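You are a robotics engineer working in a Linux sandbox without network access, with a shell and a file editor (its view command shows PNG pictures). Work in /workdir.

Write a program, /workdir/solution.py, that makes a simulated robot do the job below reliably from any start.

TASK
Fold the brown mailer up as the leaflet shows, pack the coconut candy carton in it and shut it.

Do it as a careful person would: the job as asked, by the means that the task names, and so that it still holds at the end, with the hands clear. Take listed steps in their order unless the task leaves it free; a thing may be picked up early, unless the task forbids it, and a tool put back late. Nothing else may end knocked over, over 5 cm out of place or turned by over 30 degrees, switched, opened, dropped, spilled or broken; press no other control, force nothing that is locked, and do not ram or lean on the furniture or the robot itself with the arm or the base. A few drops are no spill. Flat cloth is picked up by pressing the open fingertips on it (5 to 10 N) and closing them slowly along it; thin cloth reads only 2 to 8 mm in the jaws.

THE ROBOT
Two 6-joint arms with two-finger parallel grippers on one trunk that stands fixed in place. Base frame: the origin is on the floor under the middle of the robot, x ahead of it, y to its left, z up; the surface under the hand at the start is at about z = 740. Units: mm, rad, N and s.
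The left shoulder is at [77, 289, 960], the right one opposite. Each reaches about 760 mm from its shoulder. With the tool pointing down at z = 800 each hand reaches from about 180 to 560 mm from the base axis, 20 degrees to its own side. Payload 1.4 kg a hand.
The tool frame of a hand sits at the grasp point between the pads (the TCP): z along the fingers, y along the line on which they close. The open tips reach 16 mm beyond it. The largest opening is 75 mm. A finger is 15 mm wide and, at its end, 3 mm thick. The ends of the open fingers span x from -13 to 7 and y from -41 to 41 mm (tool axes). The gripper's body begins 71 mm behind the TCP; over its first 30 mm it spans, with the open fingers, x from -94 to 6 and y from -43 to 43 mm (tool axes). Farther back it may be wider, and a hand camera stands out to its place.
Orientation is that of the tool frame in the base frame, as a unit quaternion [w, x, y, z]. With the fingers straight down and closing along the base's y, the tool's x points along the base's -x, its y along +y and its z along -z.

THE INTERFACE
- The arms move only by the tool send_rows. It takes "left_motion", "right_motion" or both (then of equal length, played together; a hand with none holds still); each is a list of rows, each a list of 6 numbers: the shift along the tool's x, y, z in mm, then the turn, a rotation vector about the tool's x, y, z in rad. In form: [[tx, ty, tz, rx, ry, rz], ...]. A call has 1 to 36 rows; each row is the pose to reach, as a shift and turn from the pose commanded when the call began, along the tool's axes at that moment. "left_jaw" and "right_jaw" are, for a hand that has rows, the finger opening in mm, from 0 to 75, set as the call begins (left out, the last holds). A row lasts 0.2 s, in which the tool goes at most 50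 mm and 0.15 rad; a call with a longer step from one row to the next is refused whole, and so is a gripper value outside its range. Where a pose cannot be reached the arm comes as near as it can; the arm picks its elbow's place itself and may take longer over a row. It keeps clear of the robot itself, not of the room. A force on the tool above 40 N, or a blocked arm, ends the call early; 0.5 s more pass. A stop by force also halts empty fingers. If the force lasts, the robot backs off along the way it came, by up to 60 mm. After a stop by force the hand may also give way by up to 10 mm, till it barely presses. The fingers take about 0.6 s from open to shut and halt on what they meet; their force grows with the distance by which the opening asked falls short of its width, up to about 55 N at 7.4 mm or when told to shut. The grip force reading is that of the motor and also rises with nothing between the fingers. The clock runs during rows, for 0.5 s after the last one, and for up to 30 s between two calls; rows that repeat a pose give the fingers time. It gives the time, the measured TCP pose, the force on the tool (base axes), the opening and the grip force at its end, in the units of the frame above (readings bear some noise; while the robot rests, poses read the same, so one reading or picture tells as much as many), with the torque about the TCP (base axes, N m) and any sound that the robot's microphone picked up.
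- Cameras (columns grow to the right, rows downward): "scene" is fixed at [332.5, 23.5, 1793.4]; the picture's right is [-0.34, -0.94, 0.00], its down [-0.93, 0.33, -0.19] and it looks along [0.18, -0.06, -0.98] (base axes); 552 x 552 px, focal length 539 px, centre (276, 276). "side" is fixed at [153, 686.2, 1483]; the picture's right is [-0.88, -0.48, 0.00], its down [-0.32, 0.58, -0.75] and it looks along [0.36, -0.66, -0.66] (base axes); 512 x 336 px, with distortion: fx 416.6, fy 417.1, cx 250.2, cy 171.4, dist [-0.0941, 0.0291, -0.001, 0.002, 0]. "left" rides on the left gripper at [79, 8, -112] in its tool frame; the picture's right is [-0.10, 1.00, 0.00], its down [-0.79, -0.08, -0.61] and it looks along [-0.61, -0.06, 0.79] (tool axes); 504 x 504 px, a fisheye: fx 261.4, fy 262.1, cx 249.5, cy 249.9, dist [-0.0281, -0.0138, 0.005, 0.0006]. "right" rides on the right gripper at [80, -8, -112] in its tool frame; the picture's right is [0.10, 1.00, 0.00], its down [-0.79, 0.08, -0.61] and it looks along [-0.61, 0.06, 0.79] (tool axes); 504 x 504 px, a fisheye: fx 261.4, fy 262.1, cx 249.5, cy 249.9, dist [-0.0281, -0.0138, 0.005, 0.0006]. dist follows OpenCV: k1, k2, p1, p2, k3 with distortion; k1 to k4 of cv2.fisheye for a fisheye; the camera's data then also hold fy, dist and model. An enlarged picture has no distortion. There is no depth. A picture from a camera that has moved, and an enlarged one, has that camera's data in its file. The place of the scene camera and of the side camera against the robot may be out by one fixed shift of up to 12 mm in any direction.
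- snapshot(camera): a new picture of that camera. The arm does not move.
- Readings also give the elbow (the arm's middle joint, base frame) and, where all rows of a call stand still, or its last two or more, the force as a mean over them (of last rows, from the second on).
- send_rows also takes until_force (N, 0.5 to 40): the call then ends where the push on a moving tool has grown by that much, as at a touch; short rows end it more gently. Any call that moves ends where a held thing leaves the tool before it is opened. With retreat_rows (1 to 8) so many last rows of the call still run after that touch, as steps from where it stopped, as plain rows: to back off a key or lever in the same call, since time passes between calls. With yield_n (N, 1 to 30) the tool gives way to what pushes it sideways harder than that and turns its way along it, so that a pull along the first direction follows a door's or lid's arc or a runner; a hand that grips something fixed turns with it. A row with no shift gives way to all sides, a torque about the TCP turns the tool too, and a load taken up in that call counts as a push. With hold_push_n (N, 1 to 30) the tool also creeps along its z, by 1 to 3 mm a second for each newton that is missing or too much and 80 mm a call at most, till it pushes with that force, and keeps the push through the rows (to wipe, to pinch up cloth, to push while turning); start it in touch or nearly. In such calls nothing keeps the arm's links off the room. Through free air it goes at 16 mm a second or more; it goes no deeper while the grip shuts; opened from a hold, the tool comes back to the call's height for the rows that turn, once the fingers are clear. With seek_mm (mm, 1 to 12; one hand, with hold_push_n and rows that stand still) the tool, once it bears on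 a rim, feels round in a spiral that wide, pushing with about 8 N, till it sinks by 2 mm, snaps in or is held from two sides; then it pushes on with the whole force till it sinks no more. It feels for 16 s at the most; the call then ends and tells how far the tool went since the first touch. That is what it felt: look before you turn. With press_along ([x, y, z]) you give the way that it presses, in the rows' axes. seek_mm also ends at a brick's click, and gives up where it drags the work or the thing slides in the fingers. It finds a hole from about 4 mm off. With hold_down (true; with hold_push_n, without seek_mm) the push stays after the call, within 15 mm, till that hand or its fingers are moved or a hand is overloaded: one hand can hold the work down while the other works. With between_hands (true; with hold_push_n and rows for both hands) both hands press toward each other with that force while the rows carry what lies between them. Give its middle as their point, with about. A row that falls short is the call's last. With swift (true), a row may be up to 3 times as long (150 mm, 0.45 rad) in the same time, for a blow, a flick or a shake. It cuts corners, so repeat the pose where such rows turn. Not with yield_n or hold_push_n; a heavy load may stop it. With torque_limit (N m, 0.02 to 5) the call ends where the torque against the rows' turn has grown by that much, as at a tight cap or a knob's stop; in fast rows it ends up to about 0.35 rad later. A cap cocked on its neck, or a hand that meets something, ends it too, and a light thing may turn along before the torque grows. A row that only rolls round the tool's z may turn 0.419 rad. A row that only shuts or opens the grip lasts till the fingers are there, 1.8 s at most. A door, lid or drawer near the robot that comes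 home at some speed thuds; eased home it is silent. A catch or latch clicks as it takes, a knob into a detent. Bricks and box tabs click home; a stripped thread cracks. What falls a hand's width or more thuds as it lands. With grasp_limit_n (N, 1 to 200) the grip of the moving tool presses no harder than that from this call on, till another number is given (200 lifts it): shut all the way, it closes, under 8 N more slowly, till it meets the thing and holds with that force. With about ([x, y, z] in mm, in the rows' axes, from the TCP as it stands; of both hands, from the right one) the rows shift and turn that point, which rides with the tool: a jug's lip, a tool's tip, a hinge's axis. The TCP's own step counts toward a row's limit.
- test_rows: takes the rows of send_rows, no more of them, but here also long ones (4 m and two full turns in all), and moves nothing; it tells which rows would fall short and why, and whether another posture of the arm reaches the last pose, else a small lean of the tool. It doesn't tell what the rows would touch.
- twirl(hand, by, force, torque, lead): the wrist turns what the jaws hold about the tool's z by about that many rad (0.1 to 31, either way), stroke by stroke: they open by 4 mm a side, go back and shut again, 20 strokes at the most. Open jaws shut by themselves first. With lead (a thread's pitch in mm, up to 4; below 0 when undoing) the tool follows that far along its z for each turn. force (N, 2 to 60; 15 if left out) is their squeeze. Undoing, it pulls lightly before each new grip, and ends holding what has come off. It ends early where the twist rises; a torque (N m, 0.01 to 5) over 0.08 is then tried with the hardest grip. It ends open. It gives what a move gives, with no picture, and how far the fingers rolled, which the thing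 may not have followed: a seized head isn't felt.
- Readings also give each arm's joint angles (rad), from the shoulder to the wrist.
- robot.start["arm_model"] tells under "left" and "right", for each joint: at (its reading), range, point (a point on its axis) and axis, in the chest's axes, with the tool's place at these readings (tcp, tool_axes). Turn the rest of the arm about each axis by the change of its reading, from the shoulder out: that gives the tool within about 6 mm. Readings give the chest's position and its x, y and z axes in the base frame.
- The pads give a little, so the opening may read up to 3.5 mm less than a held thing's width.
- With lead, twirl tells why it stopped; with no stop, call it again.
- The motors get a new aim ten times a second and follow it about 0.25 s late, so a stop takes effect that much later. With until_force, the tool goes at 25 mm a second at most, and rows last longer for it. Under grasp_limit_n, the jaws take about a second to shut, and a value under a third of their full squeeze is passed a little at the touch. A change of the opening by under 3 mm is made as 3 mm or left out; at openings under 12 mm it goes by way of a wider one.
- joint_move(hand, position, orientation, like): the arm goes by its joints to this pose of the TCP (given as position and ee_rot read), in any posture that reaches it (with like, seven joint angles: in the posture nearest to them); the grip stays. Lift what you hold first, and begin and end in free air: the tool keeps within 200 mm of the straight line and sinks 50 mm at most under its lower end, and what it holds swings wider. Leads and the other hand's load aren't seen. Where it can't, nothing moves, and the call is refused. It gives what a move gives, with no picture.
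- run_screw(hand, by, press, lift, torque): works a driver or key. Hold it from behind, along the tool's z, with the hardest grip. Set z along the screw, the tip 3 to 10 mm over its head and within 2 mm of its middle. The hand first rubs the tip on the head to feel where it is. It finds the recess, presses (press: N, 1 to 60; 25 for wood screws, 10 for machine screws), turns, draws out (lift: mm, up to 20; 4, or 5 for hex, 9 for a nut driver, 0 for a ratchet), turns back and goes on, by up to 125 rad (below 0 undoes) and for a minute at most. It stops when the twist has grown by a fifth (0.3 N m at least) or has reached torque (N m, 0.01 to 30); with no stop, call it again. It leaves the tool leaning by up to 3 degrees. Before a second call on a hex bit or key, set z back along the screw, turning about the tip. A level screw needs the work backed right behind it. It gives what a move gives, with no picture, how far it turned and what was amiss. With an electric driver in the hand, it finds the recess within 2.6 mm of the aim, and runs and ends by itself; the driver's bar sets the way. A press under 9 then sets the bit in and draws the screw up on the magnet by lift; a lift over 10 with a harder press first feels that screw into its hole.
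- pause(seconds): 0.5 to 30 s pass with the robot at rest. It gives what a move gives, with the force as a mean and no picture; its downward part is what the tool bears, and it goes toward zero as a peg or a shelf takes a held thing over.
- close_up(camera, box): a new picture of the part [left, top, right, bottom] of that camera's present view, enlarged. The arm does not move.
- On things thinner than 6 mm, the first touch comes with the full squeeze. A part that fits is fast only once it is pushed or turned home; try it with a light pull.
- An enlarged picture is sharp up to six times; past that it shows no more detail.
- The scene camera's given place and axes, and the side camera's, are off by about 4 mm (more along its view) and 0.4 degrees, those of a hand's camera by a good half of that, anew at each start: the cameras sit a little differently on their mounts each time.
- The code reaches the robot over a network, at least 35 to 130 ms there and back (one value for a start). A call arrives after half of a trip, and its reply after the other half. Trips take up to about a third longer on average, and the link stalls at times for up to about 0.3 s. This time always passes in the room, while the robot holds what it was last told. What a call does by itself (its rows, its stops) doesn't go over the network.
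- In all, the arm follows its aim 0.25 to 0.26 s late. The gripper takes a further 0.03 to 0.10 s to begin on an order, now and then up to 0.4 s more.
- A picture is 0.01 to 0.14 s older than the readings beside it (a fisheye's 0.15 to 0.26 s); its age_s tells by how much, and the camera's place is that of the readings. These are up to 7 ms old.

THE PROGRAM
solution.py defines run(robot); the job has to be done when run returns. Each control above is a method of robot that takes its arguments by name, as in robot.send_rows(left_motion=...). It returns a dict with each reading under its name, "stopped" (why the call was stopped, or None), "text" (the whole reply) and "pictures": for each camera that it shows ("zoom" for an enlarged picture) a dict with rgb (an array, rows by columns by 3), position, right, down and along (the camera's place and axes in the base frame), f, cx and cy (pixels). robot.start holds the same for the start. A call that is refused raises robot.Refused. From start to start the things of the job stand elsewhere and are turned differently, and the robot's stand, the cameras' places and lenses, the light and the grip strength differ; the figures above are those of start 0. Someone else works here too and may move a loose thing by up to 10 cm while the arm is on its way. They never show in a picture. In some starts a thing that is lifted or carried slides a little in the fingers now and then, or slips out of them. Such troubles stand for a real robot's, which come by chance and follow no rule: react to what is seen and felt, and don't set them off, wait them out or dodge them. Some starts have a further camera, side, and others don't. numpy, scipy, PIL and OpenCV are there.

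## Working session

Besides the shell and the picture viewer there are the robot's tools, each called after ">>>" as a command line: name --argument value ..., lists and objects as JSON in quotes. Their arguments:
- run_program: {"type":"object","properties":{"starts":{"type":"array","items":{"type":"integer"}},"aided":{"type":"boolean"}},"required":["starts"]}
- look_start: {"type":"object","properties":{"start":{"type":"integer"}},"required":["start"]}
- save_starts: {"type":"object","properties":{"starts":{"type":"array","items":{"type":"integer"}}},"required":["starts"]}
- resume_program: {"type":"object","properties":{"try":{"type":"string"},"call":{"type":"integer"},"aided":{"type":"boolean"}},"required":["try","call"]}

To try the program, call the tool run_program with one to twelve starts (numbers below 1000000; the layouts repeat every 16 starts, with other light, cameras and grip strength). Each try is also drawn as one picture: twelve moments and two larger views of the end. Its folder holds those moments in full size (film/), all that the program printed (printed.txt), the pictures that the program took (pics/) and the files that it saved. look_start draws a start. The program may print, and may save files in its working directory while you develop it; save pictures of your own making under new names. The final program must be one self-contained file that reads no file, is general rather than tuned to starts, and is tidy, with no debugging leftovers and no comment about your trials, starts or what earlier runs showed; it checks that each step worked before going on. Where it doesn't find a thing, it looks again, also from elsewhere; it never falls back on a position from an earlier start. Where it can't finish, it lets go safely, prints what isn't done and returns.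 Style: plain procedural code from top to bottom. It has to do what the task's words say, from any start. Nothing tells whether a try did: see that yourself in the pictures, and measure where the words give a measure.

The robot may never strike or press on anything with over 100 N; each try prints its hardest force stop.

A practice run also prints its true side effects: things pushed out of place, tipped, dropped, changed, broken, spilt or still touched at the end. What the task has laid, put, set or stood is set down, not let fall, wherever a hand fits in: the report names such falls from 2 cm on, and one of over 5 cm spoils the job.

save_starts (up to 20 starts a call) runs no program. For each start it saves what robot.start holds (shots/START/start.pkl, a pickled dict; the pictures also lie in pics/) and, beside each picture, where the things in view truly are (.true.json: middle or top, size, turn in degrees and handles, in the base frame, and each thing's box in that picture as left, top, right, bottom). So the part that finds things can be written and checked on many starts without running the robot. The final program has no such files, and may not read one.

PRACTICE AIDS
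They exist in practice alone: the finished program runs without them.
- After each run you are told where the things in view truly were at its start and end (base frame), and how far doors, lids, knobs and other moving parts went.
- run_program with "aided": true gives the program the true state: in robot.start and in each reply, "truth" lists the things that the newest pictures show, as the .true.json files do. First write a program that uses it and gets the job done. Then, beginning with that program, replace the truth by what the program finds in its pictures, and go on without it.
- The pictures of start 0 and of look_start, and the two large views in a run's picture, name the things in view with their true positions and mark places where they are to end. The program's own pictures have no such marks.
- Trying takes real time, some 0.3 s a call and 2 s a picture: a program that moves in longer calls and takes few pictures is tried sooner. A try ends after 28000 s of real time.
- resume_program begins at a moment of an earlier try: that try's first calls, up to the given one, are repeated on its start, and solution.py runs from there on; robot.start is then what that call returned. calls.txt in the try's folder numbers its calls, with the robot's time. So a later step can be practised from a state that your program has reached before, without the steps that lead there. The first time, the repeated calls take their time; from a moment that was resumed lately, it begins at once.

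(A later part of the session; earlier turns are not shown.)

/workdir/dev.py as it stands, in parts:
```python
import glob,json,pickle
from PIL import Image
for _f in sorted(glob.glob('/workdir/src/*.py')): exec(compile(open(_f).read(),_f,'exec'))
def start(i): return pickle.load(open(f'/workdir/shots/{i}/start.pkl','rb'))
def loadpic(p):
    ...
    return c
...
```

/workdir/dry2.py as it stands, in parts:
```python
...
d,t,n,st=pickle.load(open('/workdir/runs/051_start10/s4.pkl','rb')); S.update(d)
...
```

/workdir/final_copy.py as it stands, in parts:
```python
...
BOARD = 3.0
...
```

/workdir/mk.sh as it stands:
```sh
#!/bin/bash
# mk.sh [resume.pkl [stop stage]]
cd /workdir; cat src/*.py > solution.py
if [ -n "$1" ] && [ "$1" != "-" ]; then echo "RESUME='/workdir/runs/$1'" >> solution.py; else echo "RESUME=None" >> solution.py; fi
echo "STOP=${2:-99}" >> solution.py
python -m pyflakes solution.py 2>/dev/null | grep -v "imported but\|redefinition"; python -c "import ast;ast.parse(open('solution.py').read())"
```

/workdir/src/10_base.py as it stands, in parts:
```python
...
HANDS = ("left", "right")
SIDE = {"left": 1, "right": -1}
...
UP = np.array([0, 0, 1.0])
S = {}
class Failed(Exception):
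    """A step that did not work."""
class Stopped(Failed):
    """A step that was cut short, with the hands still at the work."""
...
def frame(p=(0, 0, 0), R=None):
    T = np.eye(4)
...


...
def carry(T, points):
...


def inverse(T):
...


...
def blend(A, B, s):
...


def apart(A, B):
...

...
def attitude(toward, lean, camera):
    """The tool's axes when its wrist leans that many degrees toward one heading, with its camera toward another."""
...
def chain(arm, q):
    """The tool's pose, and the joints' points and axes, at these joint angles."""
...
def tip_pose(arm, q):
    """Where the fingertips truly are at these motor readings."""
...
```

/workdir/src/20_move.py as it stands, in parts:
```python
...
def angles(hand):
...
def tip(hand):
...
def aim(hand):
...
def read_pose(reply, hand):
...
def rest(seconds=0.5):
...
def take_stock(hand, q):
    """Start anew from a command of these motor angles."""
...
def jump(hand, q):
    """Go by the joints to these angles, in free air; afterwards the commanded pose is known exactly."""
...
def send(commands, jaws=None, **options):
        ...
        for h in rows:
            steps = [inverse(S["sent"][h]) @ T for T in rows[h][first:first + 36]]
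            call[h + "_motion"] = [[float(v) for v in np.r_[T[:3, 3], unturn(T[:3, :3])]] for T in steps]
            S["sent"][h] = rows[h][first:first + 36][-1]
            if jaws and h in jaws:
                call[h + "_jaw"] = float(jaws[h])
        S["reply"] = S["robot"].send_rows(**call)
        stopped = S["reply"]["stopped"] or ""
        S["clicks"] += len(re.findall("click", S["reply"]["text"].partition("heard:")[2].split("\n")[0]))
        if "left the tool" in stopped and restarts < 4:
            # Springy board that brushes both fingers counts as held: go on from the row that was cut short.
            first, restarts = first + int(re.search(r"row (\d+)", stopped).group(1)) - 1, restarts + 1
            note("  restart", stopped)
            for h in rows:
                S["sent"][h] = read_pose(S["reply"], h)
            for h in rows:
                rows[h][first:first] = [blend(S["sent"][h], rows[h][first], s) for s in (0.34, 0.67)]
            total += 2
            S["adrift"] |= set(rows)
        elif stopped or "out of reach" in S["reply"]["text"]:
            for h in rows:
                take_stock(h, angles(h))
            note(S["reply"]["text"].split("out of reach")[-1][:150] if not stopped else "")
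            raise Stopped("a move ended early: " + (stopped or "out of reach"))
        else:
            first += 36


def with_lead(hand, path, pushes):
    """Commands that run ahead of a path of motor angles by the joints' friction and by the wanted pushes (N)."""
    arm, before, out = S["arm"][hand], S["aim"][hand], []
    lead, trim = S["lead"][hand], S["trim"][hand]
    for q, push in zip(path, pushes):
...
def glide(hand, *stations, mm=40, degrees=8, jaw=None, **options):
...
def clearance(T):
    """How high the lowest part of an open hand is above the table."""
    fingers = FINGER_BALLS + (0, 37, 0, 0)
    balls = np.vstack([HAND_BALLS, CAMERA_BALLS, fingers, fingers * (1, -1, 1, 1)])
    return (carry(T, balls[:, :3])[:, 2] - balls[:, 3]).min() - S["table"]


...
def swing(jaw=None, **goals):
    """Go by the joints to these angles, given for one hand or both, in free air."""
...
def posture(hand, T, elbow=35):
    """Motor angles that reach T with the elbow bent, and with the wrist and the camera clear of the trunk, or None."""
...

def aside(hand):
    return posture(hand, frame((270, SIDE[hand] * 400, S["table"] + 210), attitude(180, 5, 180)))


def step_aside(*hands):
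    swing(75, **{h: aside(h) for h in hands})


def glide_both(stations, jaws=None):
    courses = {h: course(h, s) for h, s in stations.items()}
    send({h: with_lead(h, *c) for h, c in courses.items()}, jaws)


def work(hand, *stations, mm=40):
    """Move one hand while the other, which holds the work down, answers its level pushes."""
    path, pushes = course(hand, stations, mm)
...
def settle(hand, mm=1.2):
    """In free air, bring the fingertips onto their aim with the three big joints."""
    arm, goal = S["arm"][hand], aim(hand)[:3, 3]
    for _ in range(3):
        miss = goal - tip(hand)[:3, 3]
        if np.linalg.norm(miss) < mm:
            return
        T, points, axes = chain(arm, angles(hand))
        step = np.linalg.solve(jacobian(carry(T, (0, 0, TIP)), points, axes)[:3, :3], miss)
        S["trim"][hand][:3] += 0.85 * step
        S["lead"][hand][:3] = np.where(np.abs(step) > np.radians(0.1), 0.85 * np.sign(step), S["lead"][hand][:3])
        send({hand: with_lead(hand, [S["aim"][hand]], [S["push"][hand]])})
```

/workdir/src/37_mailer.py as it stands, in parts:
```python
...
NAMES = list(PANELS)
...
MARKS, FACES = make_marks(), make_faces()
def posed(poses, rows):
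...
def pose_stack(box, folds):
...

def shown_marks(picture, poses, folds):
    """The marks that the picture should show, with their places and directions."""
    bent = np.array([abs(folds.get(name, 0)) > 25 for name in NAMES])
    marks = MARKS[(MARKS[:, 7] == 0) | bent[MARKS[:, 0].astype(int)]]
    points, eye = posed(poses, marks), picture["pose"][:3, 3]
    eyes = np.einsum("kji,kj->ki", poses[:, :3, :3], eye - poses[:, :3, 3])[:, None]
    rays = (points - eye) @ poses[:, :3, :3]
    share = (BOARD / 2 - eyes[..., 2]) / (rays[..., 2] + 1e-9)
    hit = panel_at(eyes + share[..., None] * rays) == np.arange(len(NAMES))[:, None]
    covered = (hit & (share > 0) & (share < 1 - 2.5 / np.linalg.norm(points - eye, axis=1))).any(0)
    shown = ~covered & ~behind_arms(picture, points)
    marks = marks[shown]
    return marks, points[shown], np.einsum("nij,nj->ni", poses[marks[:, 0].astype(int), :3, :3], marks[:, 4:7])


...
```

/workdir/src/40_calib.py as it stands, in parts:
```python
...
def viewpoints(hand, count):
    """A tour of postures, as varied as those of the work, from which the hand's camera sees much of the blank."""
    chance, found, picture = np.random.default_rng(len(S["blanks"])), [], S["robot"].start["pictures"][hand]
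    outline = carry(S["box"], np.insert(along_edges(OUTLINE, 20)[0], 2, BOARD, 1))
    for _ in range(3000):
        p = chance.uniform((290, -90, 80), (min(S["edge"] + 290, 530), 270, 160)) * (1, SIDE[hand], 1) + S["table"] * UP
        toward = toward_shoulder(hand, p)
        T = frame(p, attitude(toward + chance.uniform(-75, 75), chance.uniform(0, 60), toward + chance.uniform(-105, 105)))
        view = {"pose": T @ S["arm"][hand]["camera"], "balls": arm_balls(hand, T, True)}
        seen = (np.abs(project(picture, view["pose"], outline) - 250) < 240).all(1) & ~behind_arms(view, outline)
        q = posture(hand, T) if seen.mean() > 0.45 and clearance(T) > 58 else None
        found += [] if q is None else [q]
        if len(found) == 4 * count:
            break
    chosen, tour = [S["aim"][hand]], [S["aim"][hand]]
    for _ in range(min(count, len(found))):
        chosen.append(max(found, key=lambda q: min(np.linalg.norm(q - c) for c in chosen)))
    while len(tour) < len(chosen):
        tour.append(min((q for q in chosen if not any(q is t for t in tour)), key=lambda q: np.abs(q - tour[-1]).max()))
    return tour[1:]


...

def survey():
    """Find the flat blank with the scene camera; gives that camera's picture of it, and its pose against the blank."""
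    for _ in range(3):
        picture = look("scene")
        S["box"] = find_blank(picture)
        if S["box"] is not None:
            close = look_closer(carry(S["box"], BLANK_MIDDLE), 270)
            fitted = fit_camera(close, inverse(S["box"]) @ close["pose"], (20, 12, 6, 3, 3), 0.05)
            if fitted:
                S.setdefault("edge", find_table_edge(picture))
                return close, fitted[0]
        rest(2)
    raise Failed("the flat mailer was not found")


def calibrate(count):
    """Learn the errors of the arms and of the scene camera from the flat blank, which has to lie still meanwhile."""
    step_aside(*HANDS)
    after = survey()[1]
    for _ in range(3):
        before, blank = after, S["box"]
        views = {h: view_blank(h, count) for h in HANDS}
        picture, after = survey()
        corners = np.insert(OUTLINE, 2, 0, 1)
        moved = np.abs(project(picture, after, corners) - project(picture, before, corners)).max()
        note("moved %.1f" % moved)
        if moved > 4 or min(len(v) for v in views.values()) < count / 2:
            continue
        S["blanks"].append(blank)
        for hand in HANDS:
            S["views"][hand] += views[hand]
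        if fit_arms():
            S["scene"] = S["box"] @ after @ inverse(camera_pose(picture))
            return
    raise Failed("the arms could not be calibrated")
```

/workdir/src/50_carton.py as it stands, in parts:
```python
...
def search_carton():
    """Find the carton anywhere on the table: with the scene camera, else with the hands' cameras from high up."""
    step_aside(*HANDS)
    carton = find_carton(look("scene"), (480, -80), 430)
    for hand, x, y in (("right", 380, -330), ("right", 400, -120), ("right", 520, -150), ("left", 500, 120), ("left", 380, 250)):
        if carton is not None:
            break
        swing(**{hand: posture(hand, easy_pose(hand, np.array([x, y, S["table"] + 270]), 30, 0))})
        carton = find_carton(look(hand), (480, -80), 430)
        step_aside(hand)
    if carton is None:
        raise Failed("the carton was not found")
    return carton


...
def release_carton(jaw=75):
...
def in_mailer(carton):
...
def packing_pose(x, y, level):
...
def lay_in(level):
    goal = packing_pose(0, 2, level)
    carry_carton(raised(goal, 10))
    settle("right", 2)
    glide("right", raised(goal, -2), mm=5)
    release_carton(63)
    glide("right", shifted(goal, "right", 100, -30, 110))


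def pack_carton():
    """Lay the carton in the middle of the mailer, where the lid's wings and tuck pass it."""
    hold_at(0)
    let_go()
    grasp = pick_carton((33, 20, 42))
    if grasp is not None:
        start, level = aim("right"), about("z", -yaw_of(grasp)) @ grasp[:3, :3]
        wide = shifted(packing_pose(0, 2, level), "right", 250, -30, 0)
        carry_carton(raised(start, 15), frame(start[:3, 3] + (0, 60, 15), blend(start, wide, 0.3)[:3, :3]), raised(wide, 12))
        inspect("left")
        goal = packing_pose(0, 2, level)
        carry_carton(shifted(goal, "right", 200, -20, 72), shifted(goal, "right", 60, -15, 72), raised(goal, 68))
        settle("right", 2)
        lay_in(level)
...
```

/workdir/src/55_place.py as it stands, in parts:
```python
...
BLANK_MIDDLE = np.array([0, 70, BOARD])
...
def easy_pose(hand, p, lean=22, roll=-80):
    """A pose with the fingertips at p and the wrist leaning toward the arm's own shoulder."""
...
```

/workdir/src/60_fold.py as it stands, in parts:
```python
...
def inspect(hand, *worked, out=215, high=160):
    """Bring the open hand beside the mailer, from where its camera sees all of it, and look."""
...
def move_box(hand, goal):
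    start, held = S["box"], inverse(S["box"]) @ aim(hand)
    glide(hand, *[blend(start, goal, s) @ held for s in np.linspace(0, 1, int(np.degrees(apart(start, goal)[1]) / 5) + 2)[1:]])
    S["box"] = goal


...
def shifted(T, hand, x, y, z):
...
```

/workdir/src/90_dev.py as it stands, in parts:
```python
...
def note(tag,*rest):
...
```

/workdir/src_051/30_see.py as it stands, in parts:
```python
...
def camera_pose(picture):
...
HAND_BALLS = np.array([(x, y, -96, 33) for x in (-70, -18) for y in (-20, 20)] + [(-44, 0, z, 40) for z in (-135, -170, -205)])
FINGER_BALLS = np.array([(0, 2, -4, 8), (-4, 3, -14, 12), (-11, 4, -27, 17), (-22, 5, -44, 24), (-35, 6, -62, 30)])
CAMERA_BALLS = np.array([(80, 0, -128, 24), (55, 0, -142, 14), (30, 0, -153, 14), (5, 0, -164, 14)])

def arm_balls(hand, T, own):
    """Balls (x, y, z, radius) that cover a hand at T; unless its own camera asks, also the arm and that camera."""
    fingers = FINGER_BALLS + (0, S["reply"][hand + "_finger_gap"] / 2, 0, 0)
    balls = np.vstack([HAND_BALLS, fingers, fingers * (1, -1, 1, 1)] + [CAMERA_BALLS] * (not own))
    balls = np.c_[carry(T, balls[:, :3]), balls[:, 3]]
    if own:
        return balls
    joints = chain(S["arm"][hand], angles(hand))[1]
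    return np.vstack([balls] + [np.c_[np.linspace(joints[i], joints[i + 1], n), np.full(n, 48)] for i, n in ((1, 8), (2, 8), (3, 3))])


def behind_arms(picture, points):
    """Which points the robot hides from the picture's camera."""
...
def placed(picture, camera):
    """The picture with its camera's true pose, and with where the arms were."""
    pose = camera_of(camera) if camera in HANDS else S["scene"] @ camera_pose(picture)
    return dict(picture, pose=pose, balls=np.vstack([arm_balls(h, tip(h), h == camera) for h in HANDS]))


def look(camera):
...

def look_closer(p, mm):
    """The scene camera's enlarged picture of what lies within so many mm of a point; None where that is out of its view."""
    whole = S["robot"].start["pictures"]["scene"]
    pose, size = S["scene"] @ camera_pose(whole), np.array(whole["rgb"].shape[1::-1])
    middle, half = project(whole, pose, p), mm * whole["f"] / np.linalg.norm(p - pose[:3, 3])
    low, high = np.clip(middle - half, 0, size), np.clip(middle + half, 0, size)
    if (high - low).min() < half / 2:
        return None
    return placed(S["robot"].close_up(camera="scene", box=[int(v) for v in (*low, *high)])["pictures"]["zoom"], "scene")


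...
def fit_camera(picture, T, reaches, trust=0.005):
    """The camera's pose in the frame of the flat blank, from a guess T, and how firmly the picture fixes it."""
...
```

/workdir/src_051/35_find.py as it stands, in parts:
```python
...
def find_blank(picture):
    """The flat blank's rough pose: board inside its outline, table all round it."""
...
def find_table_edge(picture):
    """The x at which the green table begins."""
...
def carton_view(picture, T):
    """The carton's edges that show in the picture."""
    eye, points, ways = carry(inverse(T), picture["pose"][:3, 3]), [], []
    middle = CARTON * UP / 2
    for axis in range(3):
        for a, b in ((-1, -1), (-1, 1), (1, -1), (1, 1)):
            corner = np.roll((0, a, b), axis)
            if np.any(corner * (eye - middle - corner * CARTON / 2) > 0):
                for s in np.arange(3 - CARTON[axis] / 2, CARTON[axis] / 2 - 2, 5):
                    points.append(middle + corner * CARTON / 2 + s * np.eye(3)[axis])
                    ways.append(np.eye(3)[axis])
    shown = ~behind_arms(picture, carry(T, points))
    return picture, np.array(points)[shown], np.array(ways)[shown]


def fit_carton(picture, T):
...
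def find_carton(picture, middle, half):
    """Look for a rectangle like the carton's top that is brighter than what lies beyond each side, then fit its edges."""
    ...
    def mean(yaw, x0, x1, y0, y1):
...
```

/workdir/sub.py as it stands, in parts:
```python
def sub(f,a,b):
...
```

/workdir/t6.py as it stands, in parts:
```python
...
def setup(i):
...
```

```bash
cd /workdir && python - <<'E'
from sub import sub
# C, D
sub('20_move.py','''        S["clicks"] += len(re.findall("click", S["reply"]["text"].partition("heard:")[2].split("\\n")[0]))
        if "left the tool" in stopped and restarts < 4:
            # Springy board that brushes both fingers counts as held: go on from the row that was cut short.
            first, restarts = first + int(re.search(r"row (\\d+)", stopped).group(1)) - 1, restarts + 1
            note("  restart", stopped)
            for h in rows:
                S["sent"][h] = read_pose(S["reply"], h)
            for h in rows:
                rows[h][first:first] = [blend(S["sent"][h], rows[h][first], s) for s in (0.34, 0.67)]
            total += 2
            S["adrift"] |= set(rows)
        elif stopped or "out of reach" in S["reply"]["text"]:
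            for h in rows:
                take_stock(h, angles(h))
            note(S["reply"]["text"].split("out of reach")[-1][:150] if not stopped else "")
            raise Stopped("a move ended early: " + (stopped or "out of reach"))
        else:
            first += 36
''','''        S["clicks"] += len(re.findall("click", S["reply"]["text"].partition("heard:")[2].split("\\n")[0]))
        short = np.array(re.findall(r"short by ([\\d.]+) mm and ([\\d.]+) rad", S["reply"]["text"]), float).reshape(-1, 2)
        note("  " + S["reply"]["text"].split("out of reach")[-1][:150]) if len(short) else 0
        if "left the tool" in stopped and restarts < 4:
            # Springy board that brushes both fingers counts as held. The stop takes the push off both hands, so
            # both go on from the row that was cut short.
            first, restarts = first + int(re.search(r"row (\\d+)", stopped).group(1)) - 1, restarts + 1
            note("  restart", stopped)
            for h in HANDS:
                rows.setdefault(h, [S["sent"][h]] * total)
                S["sent"][h] = read_pose(S["reply"], h)
                rows[h][first:first] = [blend(S["sent"][h], rows[h][first], s) for s in (0.25, 0.5, 0.75)]
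            total += 3
            S["adrift"] |= set(HANDS)
        elif stopped or np.any(short > (8, 0.12)):
            for h in HANDS if stopped else rows:
                take_stock(h, angles(h))
                S["adrift"].add(h)
            raise Stopped("a move ended early: " + (stopped or "out of reach"))
        else:
            S["adrift"] |= set(rows) if len(short) else set()
            first += 36
''')
# A
sub('20_move.py','''def aside(hand):
    return posture(hand, frame((270, SIDE[hand] * 400, S["table"] + 210), attitude(180, 5, 180)))


def step_aside(*hands):
    swing(75, **{h: aside(h) for h in hands})
''','''def aside(hand):
    """A posture beside the work in which the arm hides little of the table from the scene camera."""
    table = np.mgrid[250:651:20, -250:451:20, :1].reshape(3, -1).T + S["table"] * UP
    scene = camera_pose(S["robot"].start["pictures"]["scene"])
    postures = [posture(hand, frame((x, SIDE[hand] * y, S["table"] + 210), attitude(SIDE[hand] * toward, 5, SIDE[hand] * toward)))
                for x, y, toward in ((270, 400, 180), (185, 505, -130), (110, 550, -110))]
    return min(postures, key=lambda q: max(0.08, behind_arms({"pose": scene, "balls": whole_arm(hand, q)}, table).mean()))


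def step_aside(*hands):
    swing(75, **{h: aside(h) for h in hands})
    for hand in hands:
        if hand in S["adrift"]:
            jump(hand, S["aim"][hand])
''')
sub('30_see.py','''def arm_balls(hand, T, own):
    """Balls (x, y, z, radius) that cover a hand at T; unless its own camera asks, also the arm and that camera."""
    fingers = FINGER_BALLS + (0, S["reply"][hand + "_finger_gap"] / 2, 0, 0)
    balls = np.vstack([HAND_BALLS, fingers, fingers * (1, -1, 1, 1)] + [CAMERA_BALLS] * (not own))
    balls = np.c_[carry(T, balls[:, :3]), balls[:, 3]]
    if own:
        return balls
    joints = chain(S["arm"][hand], angles(hand))[1]
    return np.vstack([balls] + [np.c_[np.linspace(joints[i], joints[i + 1], n), np.full(n, 48)] for i, n in ((1, 8), (2, 8), (3, 3))])
''','''def hand_balls(T, gap, *more):
    """Balls (x, y, z, radius) that cover a hand at T whose fingers are that far open."""
    fingers = FINGER_BALLS + (0, gap / 2, 0, 0)
    balls = np.vstack([HAND_BALLS, fingers, fingers * (1, -1, 1, 1), *more])
    return np.c_[carry(T, balls[:, :3]), balls[:, 3]]


def whole_arm(hand, q, gap=75):
    """Balls that cover an arm, with its hand and its camera."""
    joints = chain(S["arm"][hand], q)[1]
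    links = [np.c_[np.linspace(joints[i], joints[i + 1], n), np.full(n, 48)] for i, n in ((1, 8), (2, 8), (3, 3))]
    return np.vstack([hand_balls(tip_pose(S["arm"][hand], q), gap, CAMERA_BALLS), *links])
''')
sub('30_see.py','''    return dict(picture, pose=pose, balls=np.vstack([arm_balls(h, tip(h), h == camera) for h in HANDS]))''',
'''    gaps = {h: S["reply"][h + "_finger_gap"] for h in HANDS}
    balls = [hand_balls(tip(h), gaps[h]) if h == camera else whole_arm(h, angles(h), gaps[h]) for h in HANDS]
    return dict(picture, pose=pose, balls=np.vstack(balls))''')
sub('20_move.py','''    fingers = FINGER_BALLS + (0, 37, 0, 0)
    balls = np.vstack([HAND_BALLS, CAMERA_BALLS, fingers, fingers * (1, -1, 1, 1)])
    return (carry(T, balls[:, :3])[:, 2] - balls[:, 3]).min() - S["table"]''','''    balls = hand_balls(T, 74, CAMERA_BALLS)
    return (balls[:, 2] - balls[:, 3]).min() - S["table"]''')
sub('40_calib.py','"balls": arm_balls(hand, T, True)}','"balls": hand_balls(T, 75)}')
sub('30_see.py','''def look_closer(p, mm):''','''def overviews():
    """Pictures of the whole table, one after another: the scene camera's, then the hands' cameras' from high up."""
    step_aside(*HANDS)
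    yield look("scene")
    for hand, x, y in (("right", 400, -120), ("left", 380, 250), ("right", 380, -330), ("left", 500, 120), ("right", 520, -150)):
        swing(**{hand: posture(hand, easy_pose(hand, np.array([x, y, S["table"] + 270]), 30, 0))})
        picture = look(hand)
        step_aside(hand)
        yield picture


def look_closer(p, mm):''')
sub('40_calib.py','''    """Find the flat blank with the scene camera; gives that camera's picture of it, and its pose against the blank."""
    for _ in range(3):
        picture = look("scene")
        S["box"] = find_blank(picture)
        if S["box"] is not None:
            close = look_closer(carry(S["box"], BLANK_MIDDLE), 270)
            fitted = fit_camera(close, inverse(S["box"]) @ close["pose"], (20, 12, 6, 3, 3), 0.05)
            if fitted:
                S.setdefault("edge", find_table_edge(picture))
                return close, fitted[0]
        rest(2)
''','''    """Find the flat blank; gives the scene camera's enlarged picture of it, and that camera's pose against the blank."""
    for picture in overviews():
        S.setdefault("edge", find_table_edge(picture))
        blank = find_blank(picture)
        close = None if blank is None else look_closer(carry(blank, BLANK_MIDDLE), 270)
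        fitted = close and fit_camera(close, inverse(blank) @ close["pose"], (20, 12, 6, 3, 3), 0.05)
        if fitted:
            S["box"] = blank
            return close, fitted[0]
''')
sub('40_calib.py','''    step_aside(*HANDS)
    after = survey()[1]''','''    after = survey()[1]''')
sub('55_place.py','''        step_aside(*HANDS)
        survey()''','''        survey()''')
sub('50_carton.py','''    """Find the carton anywhere on the table: with the scene camera, else with the hands' cameras from high up."""
    step_aside(*HANDS)
    carton = find_carton(look("scene"), (480, -80), 430)
    for hand, x, y in (("right", 380, -330), ("right", 400, -120), ("right", 520, -150), ("left", 500, 120), ("left", 380, 250)):
        if carton is not None:
            break
        swing(**{hand: posture(hand, easy_pose(hand, np.array([x, y, S["table"] + 270]), 30, 0))})
        carton = find_carton(look(hand), (480, -80), 430)
        step_aside(hand)
    if carton is None:
        raise Failed("the carton was not found")
    return carton
''','''    for picture in overviews():
        carton = find_carton(picture, (480, -80), 430)
        if carton is not None:
            return carton
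    raise Failed("the carton was not found")
''')
# B
sub('37_mailer.py','''def shown_marks(picture, poses, folds):
    """The marks that the picture should show, with their places and directions."""
    bent = np.array([abs(folds.get(name, 0)) > 25 for name in NAMES])
    marks = MARKS[(MARKS[:, 7] == 0) | bent[MARKS[:, 0].astype(int)]]
    points, eye = posed(poses, marks), picture["pose"][:3, 3]
    eyes''','''def behind_mailer(picture, poses, points):
    """Which points the mailer's panels hide from the picture's camera."""
    eye = picture["pose"][:3, 3]
    eyes''')
sub('37_mailer.py','''    covered = (hit & (share > 0) & (share < 1 - 2.5 / np.linalg.norm(points - eye, axis=1))).any(0)
    shown = ~covered & ~behind_arms(picture, points)
''','''    return (hit & (share > 0) & (share < 1 - 2.5 / np.linalg.norm(points - eye, axis=1))).any(0)


def shown_marks(picture, poses, folds):
    """The marks that the picture should show, with their places and directions."""
    bent = np.array([abs(folds.get(name, 0)) > 25 for name in NAMES])
    marks = MARKS[(MARKS[:, 7] == 0) | bent[MARKS[:, 0].astype(int)]]
    points = posed(poses, marks)
    shown = ~behind_mailer(picture, poses, points) & ~behind_arms(picture, points)
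''')
sub('35_find.py','''    shown = ~behind_arms(picture, carry(T, points))
''','''    shown = ~behind_arms(picture, carry(T, points))
    if in_mailer(T):
        shown &= ~behind_mailer(picture, pose_stack(S["box"], S["folds"]), carry(T, points) + BOARD * UP)
''')
sub('50_carton.py','''    release_carton(63)
    glide("right", shifted(goal, "right", 100, -30, 110))

''','''    release_carton(63)


def find_packed(level):
    """The carton's pose in the mailer's frame, as the right hand's camera sees it from above, or else the scene camera."""
    T = packing_pose(0, 2, level)
    inspect("left")
    glide("right", shifted(T, "right", 40, -20, 105), shifted(T, "right", 0, -10, 90), jaw=70)
    pictures = [look("right")]
    inspect("right")
    for picture in filter(None, pictures + [look_closer(S["box"][:3, 3], 200)]):
        carton = find_carton(picture, S["box"][:2, 3], 120)
        if carton is not None and in_mailer(carton):
            return inverse(S["box"]) @ carton
    raise Stopped("the carton is not in the mailer")

''')
sub('50_carton.py','''    for _ in range(3):
        inspect("right")
        carton = find_carton(look_closer(S["box"][:3, 3], 200), S["box"][:2, 3], 120)
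        if carton is None or not in_mailer(carton):
            raise Stopped("the carton is not in the mailer")
        carton, level = inverse(S["box"]) @ carton, attitude(0, 33, 0)
''','''    level = attitude(0, 33, 0)
    for _ in range(3):
        carton = find_packed(level)
''')
# F
sub('60_fold.py','''    start, held = S["box"], inverse(S["box"]) @ aim(hand)
    glide(hand, *[blend(start, goal, s) @ held for s in np.linspace(0, 1, int(np.degrees(apart(start, goal)[1]) / 5) + 2)[1:]])
''','''    """Slide the held mailer to a new pose; while it turns, it gives way to the left, where its flaps have room."""
    start, held = S["box"], inverse(S["box"]) @ aim(hand)
    degrees = np.degrees(apart(start, goal)[1])
    glide(hand, *[frame((0, 0.7 * degrees * np.sin(np.pi * s ** 1.5), 0)) @ blend(start, goal, s) @ held
                  for s in np.linspace(0, 1, int(degrees / 5) + 2)[1:]])
''')
E
grep -n "arm_balls" -r src *.py | head; sed -n 1,60p dry2.py
```

```text
final_copy.py:479:def arm_balls(hand, T, own):
final_copy.py:509:    return dict(picture, pose=pose, balls=np.vstack([arm_balls(h, tip(h), h == camera) for h in HANDS]))
final_copy.py:935:        view = {"pose": T @ S["arm"][hand]["camera"], "balls": arm_balls(hand, T, True)}
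solution.py:482:def arm_balls(hand, T, own):
solution.py:512:    return dict(picture, pose=pose, balls=np.vstack([arm_balls(h, tip(h), h == camera) for h in HANDS]))
solution.py:941:        view = {"pose": T @ S["arm"][hand]["camera"], "balls": arm_balls(hand, T, True)}
from geo import *
import dev,geo,sys
d,t,n,st=pickle.load(open('/workdir/runs/051_start10/s4.pkl','rb')); S.update(d)
class R:
    start=st;n=0
    class Refused(Exception): pass
    def pause(s,**k): return S['reply']
    def snapshot(s,**k): return S['reply']
S.update(robot=R(),clicks=0,adrift=set(),locked=set(),holder=None); S['way back']=[]; S['reply']=dict(S['reply'])
cur={h:S['aim'][h].copy() for h in HANDS}; V='-v' in sys.argv
def caller():
    f=sys._getframe(2); out=[]
    while f and f.f_code.co_name!='<module>':
        if f.f_code.co_name not in('glide','work','swing','glide_both','send'): out.append('%s:%d'%(f.f_code.co_name,f.f_lineno))
        f=f.f_back
    return '<'.join(out[:2])
paths={}
_wl=dev.with_lead
def wl(h,path,pushes): paths[h]=list(path); return _wl(h,path,pushes)
def send(commands,jaws=None,**o):
    S['robot'].n+=1; who=caller()
    for h,j in (jaws or {}).items():
        if j==0 and ('grip_front' in who or 'fold_tuck' in who): j=2.4
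        if j==0 and 'grip_carton' in who: j=51
        if j==0 and 'roll_side' in who: j=11
        S['reply'][h+'_finger_gap']=j
    N=max(len(c) for c in commands.values()); bad={}
    for i in range(N):
        for h in commands:
            cur[h]=paths[h][min(i,len(paths[h])-1)]
            c=commands[h][min(i,len(commands[h])-1)]; T,p,_=chain(S['arm'][h],c); P=np.vstack([p[3:5],carry(T,(79,0,-112))])
            m=P[np.abs(P[:,1])<200,0]
            if len(m) and m.min()<200: bad[h+' trunk']=min(bad.get(h+' trunk',(999,)),(round(m.min()),))
        A={h:arm_points(h,cur[h],S['reply'][h+'_finger_gap']) for h in HANDS}
        if np.linalg.norm(tip_pose(S['arm']['left'],cur['left'])[:3,3]-tip_pose(S['arm']['right'],cur['right'])[:3,3])<330:
            b=between({k:v[::3] for k,v in A['left'].items()},{k:v[::3] for k,v in A['right'].items()})[0]
            if b[0]<18: bad['arms']=min(bad.get('arms',(99,)),b)
        for h in commands:
            free=not any(k in who for k in('push_over','fold_ear:','raise_side','roll_side','move_box','fold_tuck','lower_lid','fold_wing','slide_blank'))
            r=to_panels({k:v[::2] for k,v in A[h].items() if k!='finger'},S['box'],S['folds']) if free or '-a' in sys.argv else []
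            if r and r[0][0]<8: bad[h+' panel']=min(bad.get(h+' panel',(99,)),r[0])
            if free and any(k in who for k in('inspect','step_aside','carry_carton','pick_carton','back_out')):
                r=to_panels({'finger':A[h]['finger']},S['box'],S['folds'])
                if r and r[0][0]<4: bad[h+' finger']=min(bad.get(h+' finger',(99,)),r[0])
            tb=min((round(float(Q[:,2].min()-S['table'])),k) for k,Q in A[h].items() if k!='finger')
            if tb[0]<10: bad[h+' table']=min(bad.get(h+' table',(99,)),tb)
    for h in commands: S['reply'][h+'_joint angles']=np.insert(S['aim'][h],2,0)
    if bad or V: print(S['robot'].n,who,N,bad)
RES={'front':[29,86],'back':[0,60,84],'ear':[88],'outer':[49],'wing':[99],'tuck':[66]}
def see(hand,*worked):
    who=caller()
    for n in worked:
        k=n.split()[-1]
        if 'stand_side' in who and len(worked)>1 or 'lock_side' in who or 'shut_lid' in who: continue
        if 'fold_front' in who and S['folds']['front']>20 and not STATE.get('ff'): STATE['ff']=1; continue
        if k in RES: S['folds'][n]=RES[k].pop(0) if len(RES[k])>1 else RES[k][0]
    if 'lock_side' in who and 'back' not in S['locked']: S['folds']['back']=85
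    if 'fold_ears' in who: S['folds']['back']=71
    if 'fold_tuck' in who and worked: S['folds']['lid']=-9
STATE={}
```

```bash
cd /workdir && sed -n 60,100p dry2.py; ./mk.sh; python dry2.py 2>&1 | tail -40
```

```text
STATE={}
def fc(p,m,h): return S['box']@flat_pose(15 if not STATE.get('c') and not STATE.update(c=1) else 0,0,0,0) if h==120 else flat_pose(355,-430,0,S['table'])
def nt(*a):
    if 'short' in a[0]: print('   ',caller(),*a)
dev.__dict__.update(send=send,with_lead=wl,see_mailer=see,note=nt,log=print,checkpoint=lambda n:0,look=lambda c:0,look_closer=lambda *a:0,find_carton=fc,settle=lambda *a:0,jump=lambda h,q:take_stock(h,q),FLEX=0)
if __name__=='__main__':
  if '-far' in sys.argv: S['edge']=365; S['box']=blank_goal()
  for step,*a in [(loosen_front,),(fold_back,),(fold_front,),(fold_ears,'right'),(fold_ears,'left'),(stand_side,'left'),(stand_side,'right'),(lock_side,'right'),(lock_side,'left'),(pack_carton,),(fold_tuck,),(fold_wing,'right'),(fold_wing,'left'),(shut_lid,),(step_aside,*HANDS)]:
    print('##',step.__name__,a,S['robot'].n); step(*a)
121 roll_side:206<lock_side:147 3 {'arms': (10, 'wrist', 'wrist')}
122 roll_side:207<lock_side:147 5 {'arms': (10, 'wrist', 'wrist')}
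124 seat_side:216<lock_side:155 11 {'right panel': (3, 'body', 'right wing')}
125 seat_side:218<lock_side:155 8 {'right panel': (2, 'body', 'right wing')}
126 seat_side:220<lock_side:155 5 {'right panel': (2, 'body', 'right wing')}
127 seat_side:216<lock_side:155 3 {'right panel': (3, 'body', 'right wing')}
128 seat_side:218<lock_side:155 8 {'right panel': (2, 'body', 'right wing')}
129 seat_side:220<lock_side:155 5 {'right panel': (2, 'body', 'right wing')}
130 seat_side:216<lock_side:155 3 {'right panel': (3, 'body', 'right wing')}
131 seat_side:218<lock_side:155 8 {'right panel': (2, 'body', 'right wing')}
132 seat_side:220<lock_side:155 5 {'right panel': (2, 'body', 'right wing')}
## lock_side ['left'] 133
134 let_go:227<hold_with:101 6 {'left panel': (1, 'cam', 'left inner')}
146 roll_side:200<lock_side:147 4 {'arms': (9, 'wrist', 'wrist')}
147 roll_side:202<lock_side:147 8 {'arms': (13, 'wrist', 'wrist')}
148 roll_side:206<lock_side:147 3 {'arms': (17, 'wrist', 'wrist')}
149 roll_side:207<lock_side:147 5 {'arms': (17, 'wrist', 'wrist')}
151 seat_side:216<lock_side:155 11 {'left panel': (3, 'body', 'left wing')}
152 seat_side:218<lock_side:155 8 {'left panel': (1, 'body', 'left wing')}
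153 seat_side:220<lock_side:155 5 {'left panel': (1, 'body', 'left wing')}
154 seat_side:216<lock_side:155 3 {'left panel': (3, 'body', 'left wing')}
155 seat_side:218<lock_side:155 8 {'left panel': (1, 'body', 'left wing')}
156 seat_side:220<lock_side:155 5 {'left panel': (1, 'body', 'left wing')}
157 seat_side:216<lock_side:155 3 {'left panel': (3, 'body', 'left wing')}
158 seat_side:218<lock_side:155 8 {'left panel': (1, 'body', 'left wing')}
159 seat_side:220<lock_side:155 5 {'left panel': (1, 'body', 'left wing')}
## pack_carton [] 160
170 carry_carton:99<lay_in:128 3 {'right panel': (2, 'wrist', 'tuck')}
171 lay_in:130<pack_carton:161 3 {'right panel': (2, 'wrist', 'tuck')}
172 release_carton:64<lay_in:131 3 {'right panel': (2, 'wrist', 'tuck')}
173 release_carton:65<lay_in:131 5 {'right panel': (3, 'wrist', 'tuck')}
Traceback (most recent call last):
  File "/workdir/dry2.py", line 68, in <module>
    print('##',step.__name__,a,S['robot'].n); step(*a)
                                              ~~~~^^^^
  File "/workdir/src/50_carton.py", line 164, in pack_carton
    carton = find_packed(level)
  File "/workdir/src/50_carton.py", line 145, in find_packed
    raise Stopped("the carton is not in the mailer")
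dev.Stopped: the carton is not in the mailer
```

```bash
cd /workdir && sed -i 's/look=lambda c:0,look_closer=lambda \*a:0/look=lambda c:1,look_closer=lambda *a:1/' dry2.py && python dry2.py 2>&1 | awk '/fold_ears \[.right/,/fold_ears \[.left/ || 0; /pack_carton \[/,/fold_tuck \[/' | cut -c1-170; python - <<'E'
from t6 import *
import time
for i in (0,15,124,222,19):
    setup(i); t=time.time()
    print(i,[tip_pose(S['arm'][h],aside(h))[:3,3].round() for h in HANDS],[np.degrees(aside(h)).round() for h in HANDS],time.time()-t)
E
```

```text
## fold_ears ['right'] 50
## fold_ears ['left'] 66
## pack_carton [] 160
170 carry_carton:99<lay_in:128 3 {'right panel': (2, 'wrist', 'tuck')}
171 lay_in:130<pack_carton:161 3 {'right panel': (2, 'wrist', 'tuck')}
172 release_carton:64<lay_in:131 3 {'right panel': (2, 'wrist', 'tuck')}
173 release_carton:65<lay_in:131 5 {'right panel': (3, 'wrist', 'tuck')}
179 grip_carton:55<pack_carton:170 3 {'right panel': (3, 'wrist', 'tuck')}
180 grip_carton:57<pack_carton:170 6 {'right panel': (3, 'wrist', 'tuck')}
181 carry_carton:99<lay_in:128 1 {'right panel': (2, 'wrist', 'tuck')}
182 lay_in:130<pack_carton:171 3 {'right panel': (2, 'wrist', 'tuck')}
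183 release_carton:64<lay_in:131 3 {'right panel': (2, 'wrist', 'tuck')}
184 release_carton:65<lay_in:131 5 {'right panel': (3, 'wrist', 'tuck')}
## fold_tuck [] 187
0 [array([270., 400., 950.]), array([ 270., -400.,  950.])] [array([-23.,  -4., 111.,  68.,  88., -23.]), array([-23.,  -4., 111.,  68.,  88., -23.])] 0.0401918888092041
15 [array([110., 550., 950.]), array([ 270., -400.,  950.])] [array([-78.,   1., 106.,  68.,  89.,  -8.]), array([-23.,  -4., 111.,  68.,  88., -23.])] 0.0393526554107666
124 [array([185., 505., 950.]), array([ 270., -400.,  950.])] [array([-58.,  -2., 109.,  68.,  89.,  -8.]), array([-23.,  -4., 111.,  68.,  88., -23.])] 0.040132761001586914
222 [array([270., 400., 950.]), array([ 185., -505.,  950.])] [array([-23.,  -4., 111.,  68.,  88., -23.]), array([-58.,  -2., 109.,  68.,  89.,  -8.])] 0.03778433799743652
19 [array([270., 400., 950.]), array([ 270., -400.,  950.])] [array([-23.,  -4., 111.,  68.,  88., -23.]), array([-23.,  -4., 111.,  68.,  88., -23.])] 0.03766775131225586
```

>>> run_program --starts '[124,127,15,222,211,212,215,217,219,216]' --aided true

```text
start 124: the program ran to its end; ended at 1004 s after 704 calls; force stops 0; side effects: none; picture: runs/064_start124/film.png
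truly, at the start (base frame, mm): brown mailer middle [287.0, 41.0, 741.0], turned -82.0 degrees; coconut candy carton middle [444.0, -179.0, 756.0], turned 9.0 degrees; brown mailer inside top [291.0, 42.0, 743.0], turned -82.0 degrees; brown mailer left outer wall middle [270.0, 163.0, 741.0], turned to -0.0 degrees (shut 90.0, open 0.0); brown mailer right inner wall middle [312.0, -143.0, 741.0], turned to 0.0 degrees (shut 90.0, open 0.0); brown mailer left back ear middle [357.0, 168.0, 741.0], turned to 0.0 degrees (shut 90.0, open 0.0); brown mailer left wall top middle [266.0, 195.0, 741.0], turned to 0.0 degrees (shut 90.0, open 0.0); brown mailer right wall top middle [308.0, -112.0, 741.0], turned to 0.0 degrees (shut 90.0, open 0.0); brown mailer back wall middle [374.0, 53.0, 741.0], turned to -0.0 degrees (shut 90.0, open 0.0); brown mailer left inner wall middle [261.0, 226.0, 741.0], turned to 0.0 degrees (shut 90.0, open 0.0); brown mailer right outer wall middle [303.0, -80.0, 741.0], turned to -0.0 degrees (shut 90.0, open 0.0); brown mailer left front ear middle [185.0, 145.0, 741.0], turned to -0.0 degrees (shut 90.0, open 0.0); brown mailer right back ear middle [388.0, -62.0, 741.0], turned to 0.0 degrees (shut 90.0, open 0.0); brown mailer left lid wing middle [447.0, 168.0, 741.0], turned to 0.0 degrees (shut 90.0, open 0.0); brown mailer front wall middle [200.0, 30.0, 741.0], turned to -0.0 degrees (shut 90.0, open 0.0); brown mailer lid middle [460.0, 65.0, 741.0], turned to -0.0 degrees (shut 90.0, open 0.0)
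truly, at the end (base frame, mm): brown mailer middle [442.0, -35.0, 741.0], turned -90.0 degrees; coconut candy carton middle [442.0, -30.0, 759.0], turned 90.0 degrees; brown mailer inside top [446.0, -35.0, 743.0], turned -90.0 degrees; cross pin middle [511.0, -382.0, 754.0], turned -90.0 degrees; cross pin middle [511.0, -418.0, 754.0], turned -90.0 degrees; cross pin middle [511.0, -346.0, 754.0], turned -90.0 degrees; cross pin middle [511.0, -454.0, 754.0], turned -90.0 degrees; pin rest middle [510.0, -400.0, 749.0], turned -90.0 degrees; brown mailer right wall top middle [442.0, -125.0, 799.0], turned to 92.2 degrees (shut 90.0, open 0.0); brown mailer right front ear middle [409.0, -125.0, 770.0], turned to 89.5 degrees (shut 90.0, open 0.0); brown mailer right outer wall middle [442.0, -128.0, 771.0], turned to 89.5 degrees (shut 90.0, open 0.0); brown mailer right inner wall middle [442.0, -121.0, 771.0], turned to 87.1 degrees (shut 90.0, open 0.0); brown mailer right lid wing middle [443.0, -113.0, 776.0], turned to 99.6 degrees (shut 90.0, open 0.0); press spindle middle [615.0, -445.0, 788.0], turned 0.0 degrees; brown mailer right back ear middle [475.0, -125.0, 769.0], turned to 89.5 degrees (shut 90.0, open 0.0); wooden plunger middle [620.0, -355.0, 775.0], turned 0.0 degrees
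truly, parts that move: brown mailer left outer wall turns from 90 (shut) to 0 (open) degrees: -0 at the start, -0 to 90.5 on the way, 89.5 at the end; brown mailer right inner wall turns from 90 (shut) to 0 (open) degrees: 0 at the start, 0 to 100.3 on the way, 87.1 at the end; brown mailer left back ear turns from 90 (shut) to 0 (open) degrees: 0 at the start, -19.7 to 151.5 on the way, 89.5 at the end; brown mailer left wall top turns from 90 (shut) to 0 (open) degrees: 0 at the start, 0 to 99.2 on the way, 89.4 at the end; brown mailer right wall top turns from 90 (shut) to 0 (open) degrees: 0 at the start, -0.1 to 98.7 on the way, 92.2 at the end; brown mailer back wall turns from 90 (shut) to 0 (open) degrees: -0 at the start, -0.3 to 143.4 on the way, 90.8 at the end; brown mailer left inner wall turns from 90 (shut) to 0 (open) degrees: 0 at the start, 0 to 99.1 on the way, 89.9 at the end; brown mailer right outer wall turns from 90 (shut) to 0 (open) degrees: -0 at the start, -0 to 90.5 on the way, 89.5 at the end
done: the mailer is folded, packed and shut

start 127: the program ran to its end; ended at 845 s after 569 calls; force stops 0; side effects: none; picture: runs/064_start127/film.png
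truly, at the start (base frame, mm): brown mailer middle [438.0, 109.0, 741.0], turned -49.0 degrees; coconut candy carton middle [363.0, -82.0, 756.0], turned -100.0 degrees; brown mailer inside top [441.0, 111.0, 743.0], turned -49.0 degrees; brown mailer front wall middle [371.0, 52.0, 741.0], turned to 0.0 degrees (shut 90.0, open 0.0); brown mailer left front ear middle [297.0, 140.0, 741.0], turned to -0.0 degrees (shut 90.0, open 0.0); brown mailer left wall top middle [337.0, 226.0, 741.0], turned to 0.0 degrees (shut 90.0, open 0.0); brown mailer left inner wall middle [316.0, 250.0, 741.0], turned to 0.0 degrees (shut 90.0, open 0.0); brown mailer left outer wall middle [358.0, 202.0, 741.0], turned to -0.0 degrees (shut 90.0, open 0.0); brown mailer right front ear middle [448.0, -36.0, 741.0], turned to -0.0 degrees (shut 90.0, open 0.0); brown mailer left back ear middle [428.0, 253.0, 741.0], turned to 0.0 degrees (shut 90.0, open 0.0); brown mailer right outer wall middle [518.0, 16.0, 741.0], turned to -0.0 degrees (shut 90.0, open 0.0); brown mailer back wall middle [505.0, 166.0, 741.0], turned to -0.0 degrees (shut 90.0, open 0.0); brown mailer right wall top middle [539.0, -9.0, 741.0], turned to 0.0 degrees (shut 90.0, open 0.0); cross pin middle [511.0, -246.0, 754.0], turned -90.0 degrees; brown mailer right inner wall middle [560.0, -33.0, 741.0], turned to 0.0 degrees (shut 90.0, open 0.0); brown mailer left lid wing middle [504.0, 302.0, 741.0], turned to 0.0 degrees (shut 90.0, open 0.0)
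truly, at the end (base frame, mm): brown mailer middle [445.0, 20.0, 741.0], turned -89.0 degrees; coconut candy carton middle [367.0, -425.0, 756.0], turned -178.0 degrees; brown mailer inside top [449.0, 20.0, 743.0], turned -89.0 degrees; cross pin middle [511.0, -354.0, 754.0], turned -90.0 degrees; cross pin middle [511.0, -318.0, 754.0], turned -90.0 degrees; cross pin middle [511.0, -282.0, 754.0], turned -90.0 degrees; brown mailer left inner wall middle [442.0, 176.0, 811.0], turned to 1.2 degrees (shut 90.0, open 0.0); pin rest middle [510.0, -300.0, 749.0], turned -90.0 degrees; cross pin middle [511.0, -246.0, 754.0], turned -90.0 degrees; brown mailer left wall top middle [442.0, 155.0, 787.0], turned to 1.2 degrees (shut 90.0, open 0.0); brown mailer right inner wall middle [449.0, -126.0, 789.0], turned to 33.9 degrees (shut 90.0, open 0.0); press spindle middle [615.0, -345.0, 788.0], turned 0.0 degrees; brown mailer right wall top middle [449.0, -131.0, 758.0], turned to 54.8 degrees (shut 90.0, open 0.0); brown mailer left front ear middle [407.0, 110.0, 772.0], turned to 87.4 degrees (shut 90.0, open 0.0); brown mailer left outer wall middle [443.0, 133.0, 763.0], turned to 47.3 degrees (shut 90.0, open 0.0); brown mailer left lid wing middle [522.0, 126.0, 856.0], turned to 0.0 degrees (shut 90.0, open 0.0)
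truly, parts that move: brown mailer front wall turns from 90 (shut) to 0 (open) degrees: 0 at the start, 0 to 141.5 on the way, 82.8 at the end; brown mailer left front ear turns from 90 (shut) to 0 (open) degrees: -0 at the start, -14.2 to 156.6 on the way, 87.4 at the end; brown mailer left wall top turns from 90 (shut) to 0 (open) degrees: 0 at the start, 0 to 6.9 on the way, 1.2 at the end; brown mailer left inner wall turns from 90 (shut) to 0 (open) degrees: 0 at the start, 0 to 6.1 on the way, 1.2 at the end; brown mailer left outer wall turns from 90 (shut) to 0 (open) degrees: -0 at the start, -0 to 89.9 on the way, 47.3 at the end; brown mailer right front ear turns from 90 (shut) to 0 (open) degrees: -0 at the start, -14.2 to 161.4 on the way, 91.2 at the end; brown mailer left back ear turns from 90 (shut) to 0 (open) degrees: 0 at the start, -20.8 to 151.5 on the way, 87.3 at the end; brown mailer right outer wall turns from 90 (shut) to 0 (open) degrees: -0 at the start, -1.1 to 90.6 on the way, 12.6 at the end
stopped: the right inner wall would not roll in
not done: lock the right wall, lock the left wall, pack the carton, fold the tuck, fold the right wing, fold the left wing, shut the lid

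start 15: the program ran to its end; ended at 190 s after 154 calls; force stops 0; side effects: none; picture: runs/064_start15/film.png
truly, at the start (base frame, mm): brown mailer middle [438.0, 109.0, 741.0], turned -49.0 degrees; coconut candy carton middle [363.0, -82.0, 756.0], turned -100.0 degrees; brown mailer inside top [441.0, 111.0, 743.0], turned -49.0 degrees; brown mailer left outer wall middle [358.0, 202.0, 741.0], turned to -0.0 degrees (shut 90.0, open 0.0); brown mailer left wall top middle [337.0, 226.0, 741.0], turned to 0.0 degrees (shut 90.0, open 0.0); brown mailer left inner wall middle [316.0, 250.0, 741.0], turned to 0.0 degrees (shut 90.0, open 0.0); brown mailer left front ear middle [297.0, 140.0, 741.0], turned to -0.0 degrees (shut 90.0, open 0.0); brown mailer left back ear middle [428.0, 253.0, 741.0], turned to 0.0 degrees (shut 90.0, open 0.0); brown mailer front wall middle [371.0, 52.0, 741.0], turned to 0.0 degrees (shut 90.0, open 0.0); brown mailer back wall middle [505.0, 166.0, 741.0], turned to -0.0 degrees (shut 90.0, open 0.0); brown mailer left lid wing middle [504.0, 302.0, 741.0], turned to 0.0 degrees (shut 90.0, open 0.0); brown mailer right front ear middle [448.0, -36.0, 741.0], turned to -0.0 degrees (shut 90.0, open 0.0); brown mailer lid middle [570.0, 223.0, 741.0], turned to -0.0 degrees (shut 90.0, open 0.0); brown mailer right outer wall middle [518.0, 16.0, 741.0], turned to -0.0 degrees (shut 90.0, open 0.0); brown mailer right back ear middle [579.0, 77.0, 741.0], turned to 0.0 degrees (shut 90.0, open 0.0); brown mailer right wall top middle [539.0, -9.0, 741.0], turned to 0.0 degrees (shut 90.0, open 0.0)
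truly, at the end (base frame, mm): brown mailer middle [438.0, 109.0, 741.0], turned -49.0 degrees; coconut candy carton middle [369.0, -425.0, 756.0], turned -179.0 degrees; brown mailer inside top [441.0, 111.0, 743.0], turned -49.0 degrees; cross pin middle [511.0, -354.0, 754.0], turned -90.0 degrees; cross pin middle [511.0, -318.0, 754.0], turned -90.0 degrees; cross pin middle [511.0, -282.0, 754.0], turned -90.0 degrees; pin rest middle [510.0, -300.0, 749.0], turned -90.0 degrees; cross pin middle [511.0, -246.0, 754.0], turned -90.0 degrees; press spindle middle [615.0, -345.0, 788.0], turned 0.0 degrees; cross beam middle [615.0, -430.0, 756.0], turned 0.0 degrees; pine upright middle [670.0, -345.0, 831.0], turned -90.0 degrees; wooden plunger middle [620.0, -255.0, 775.0], turned 0.0 degrees; brown mailer left inner wall middle [316.0, 250.0, 741.0], turned to 0.0 degrees (shut 90.0, open 0.0); upright holder middle [670.0, -345.0, 754.0], turned -90.0 degrees
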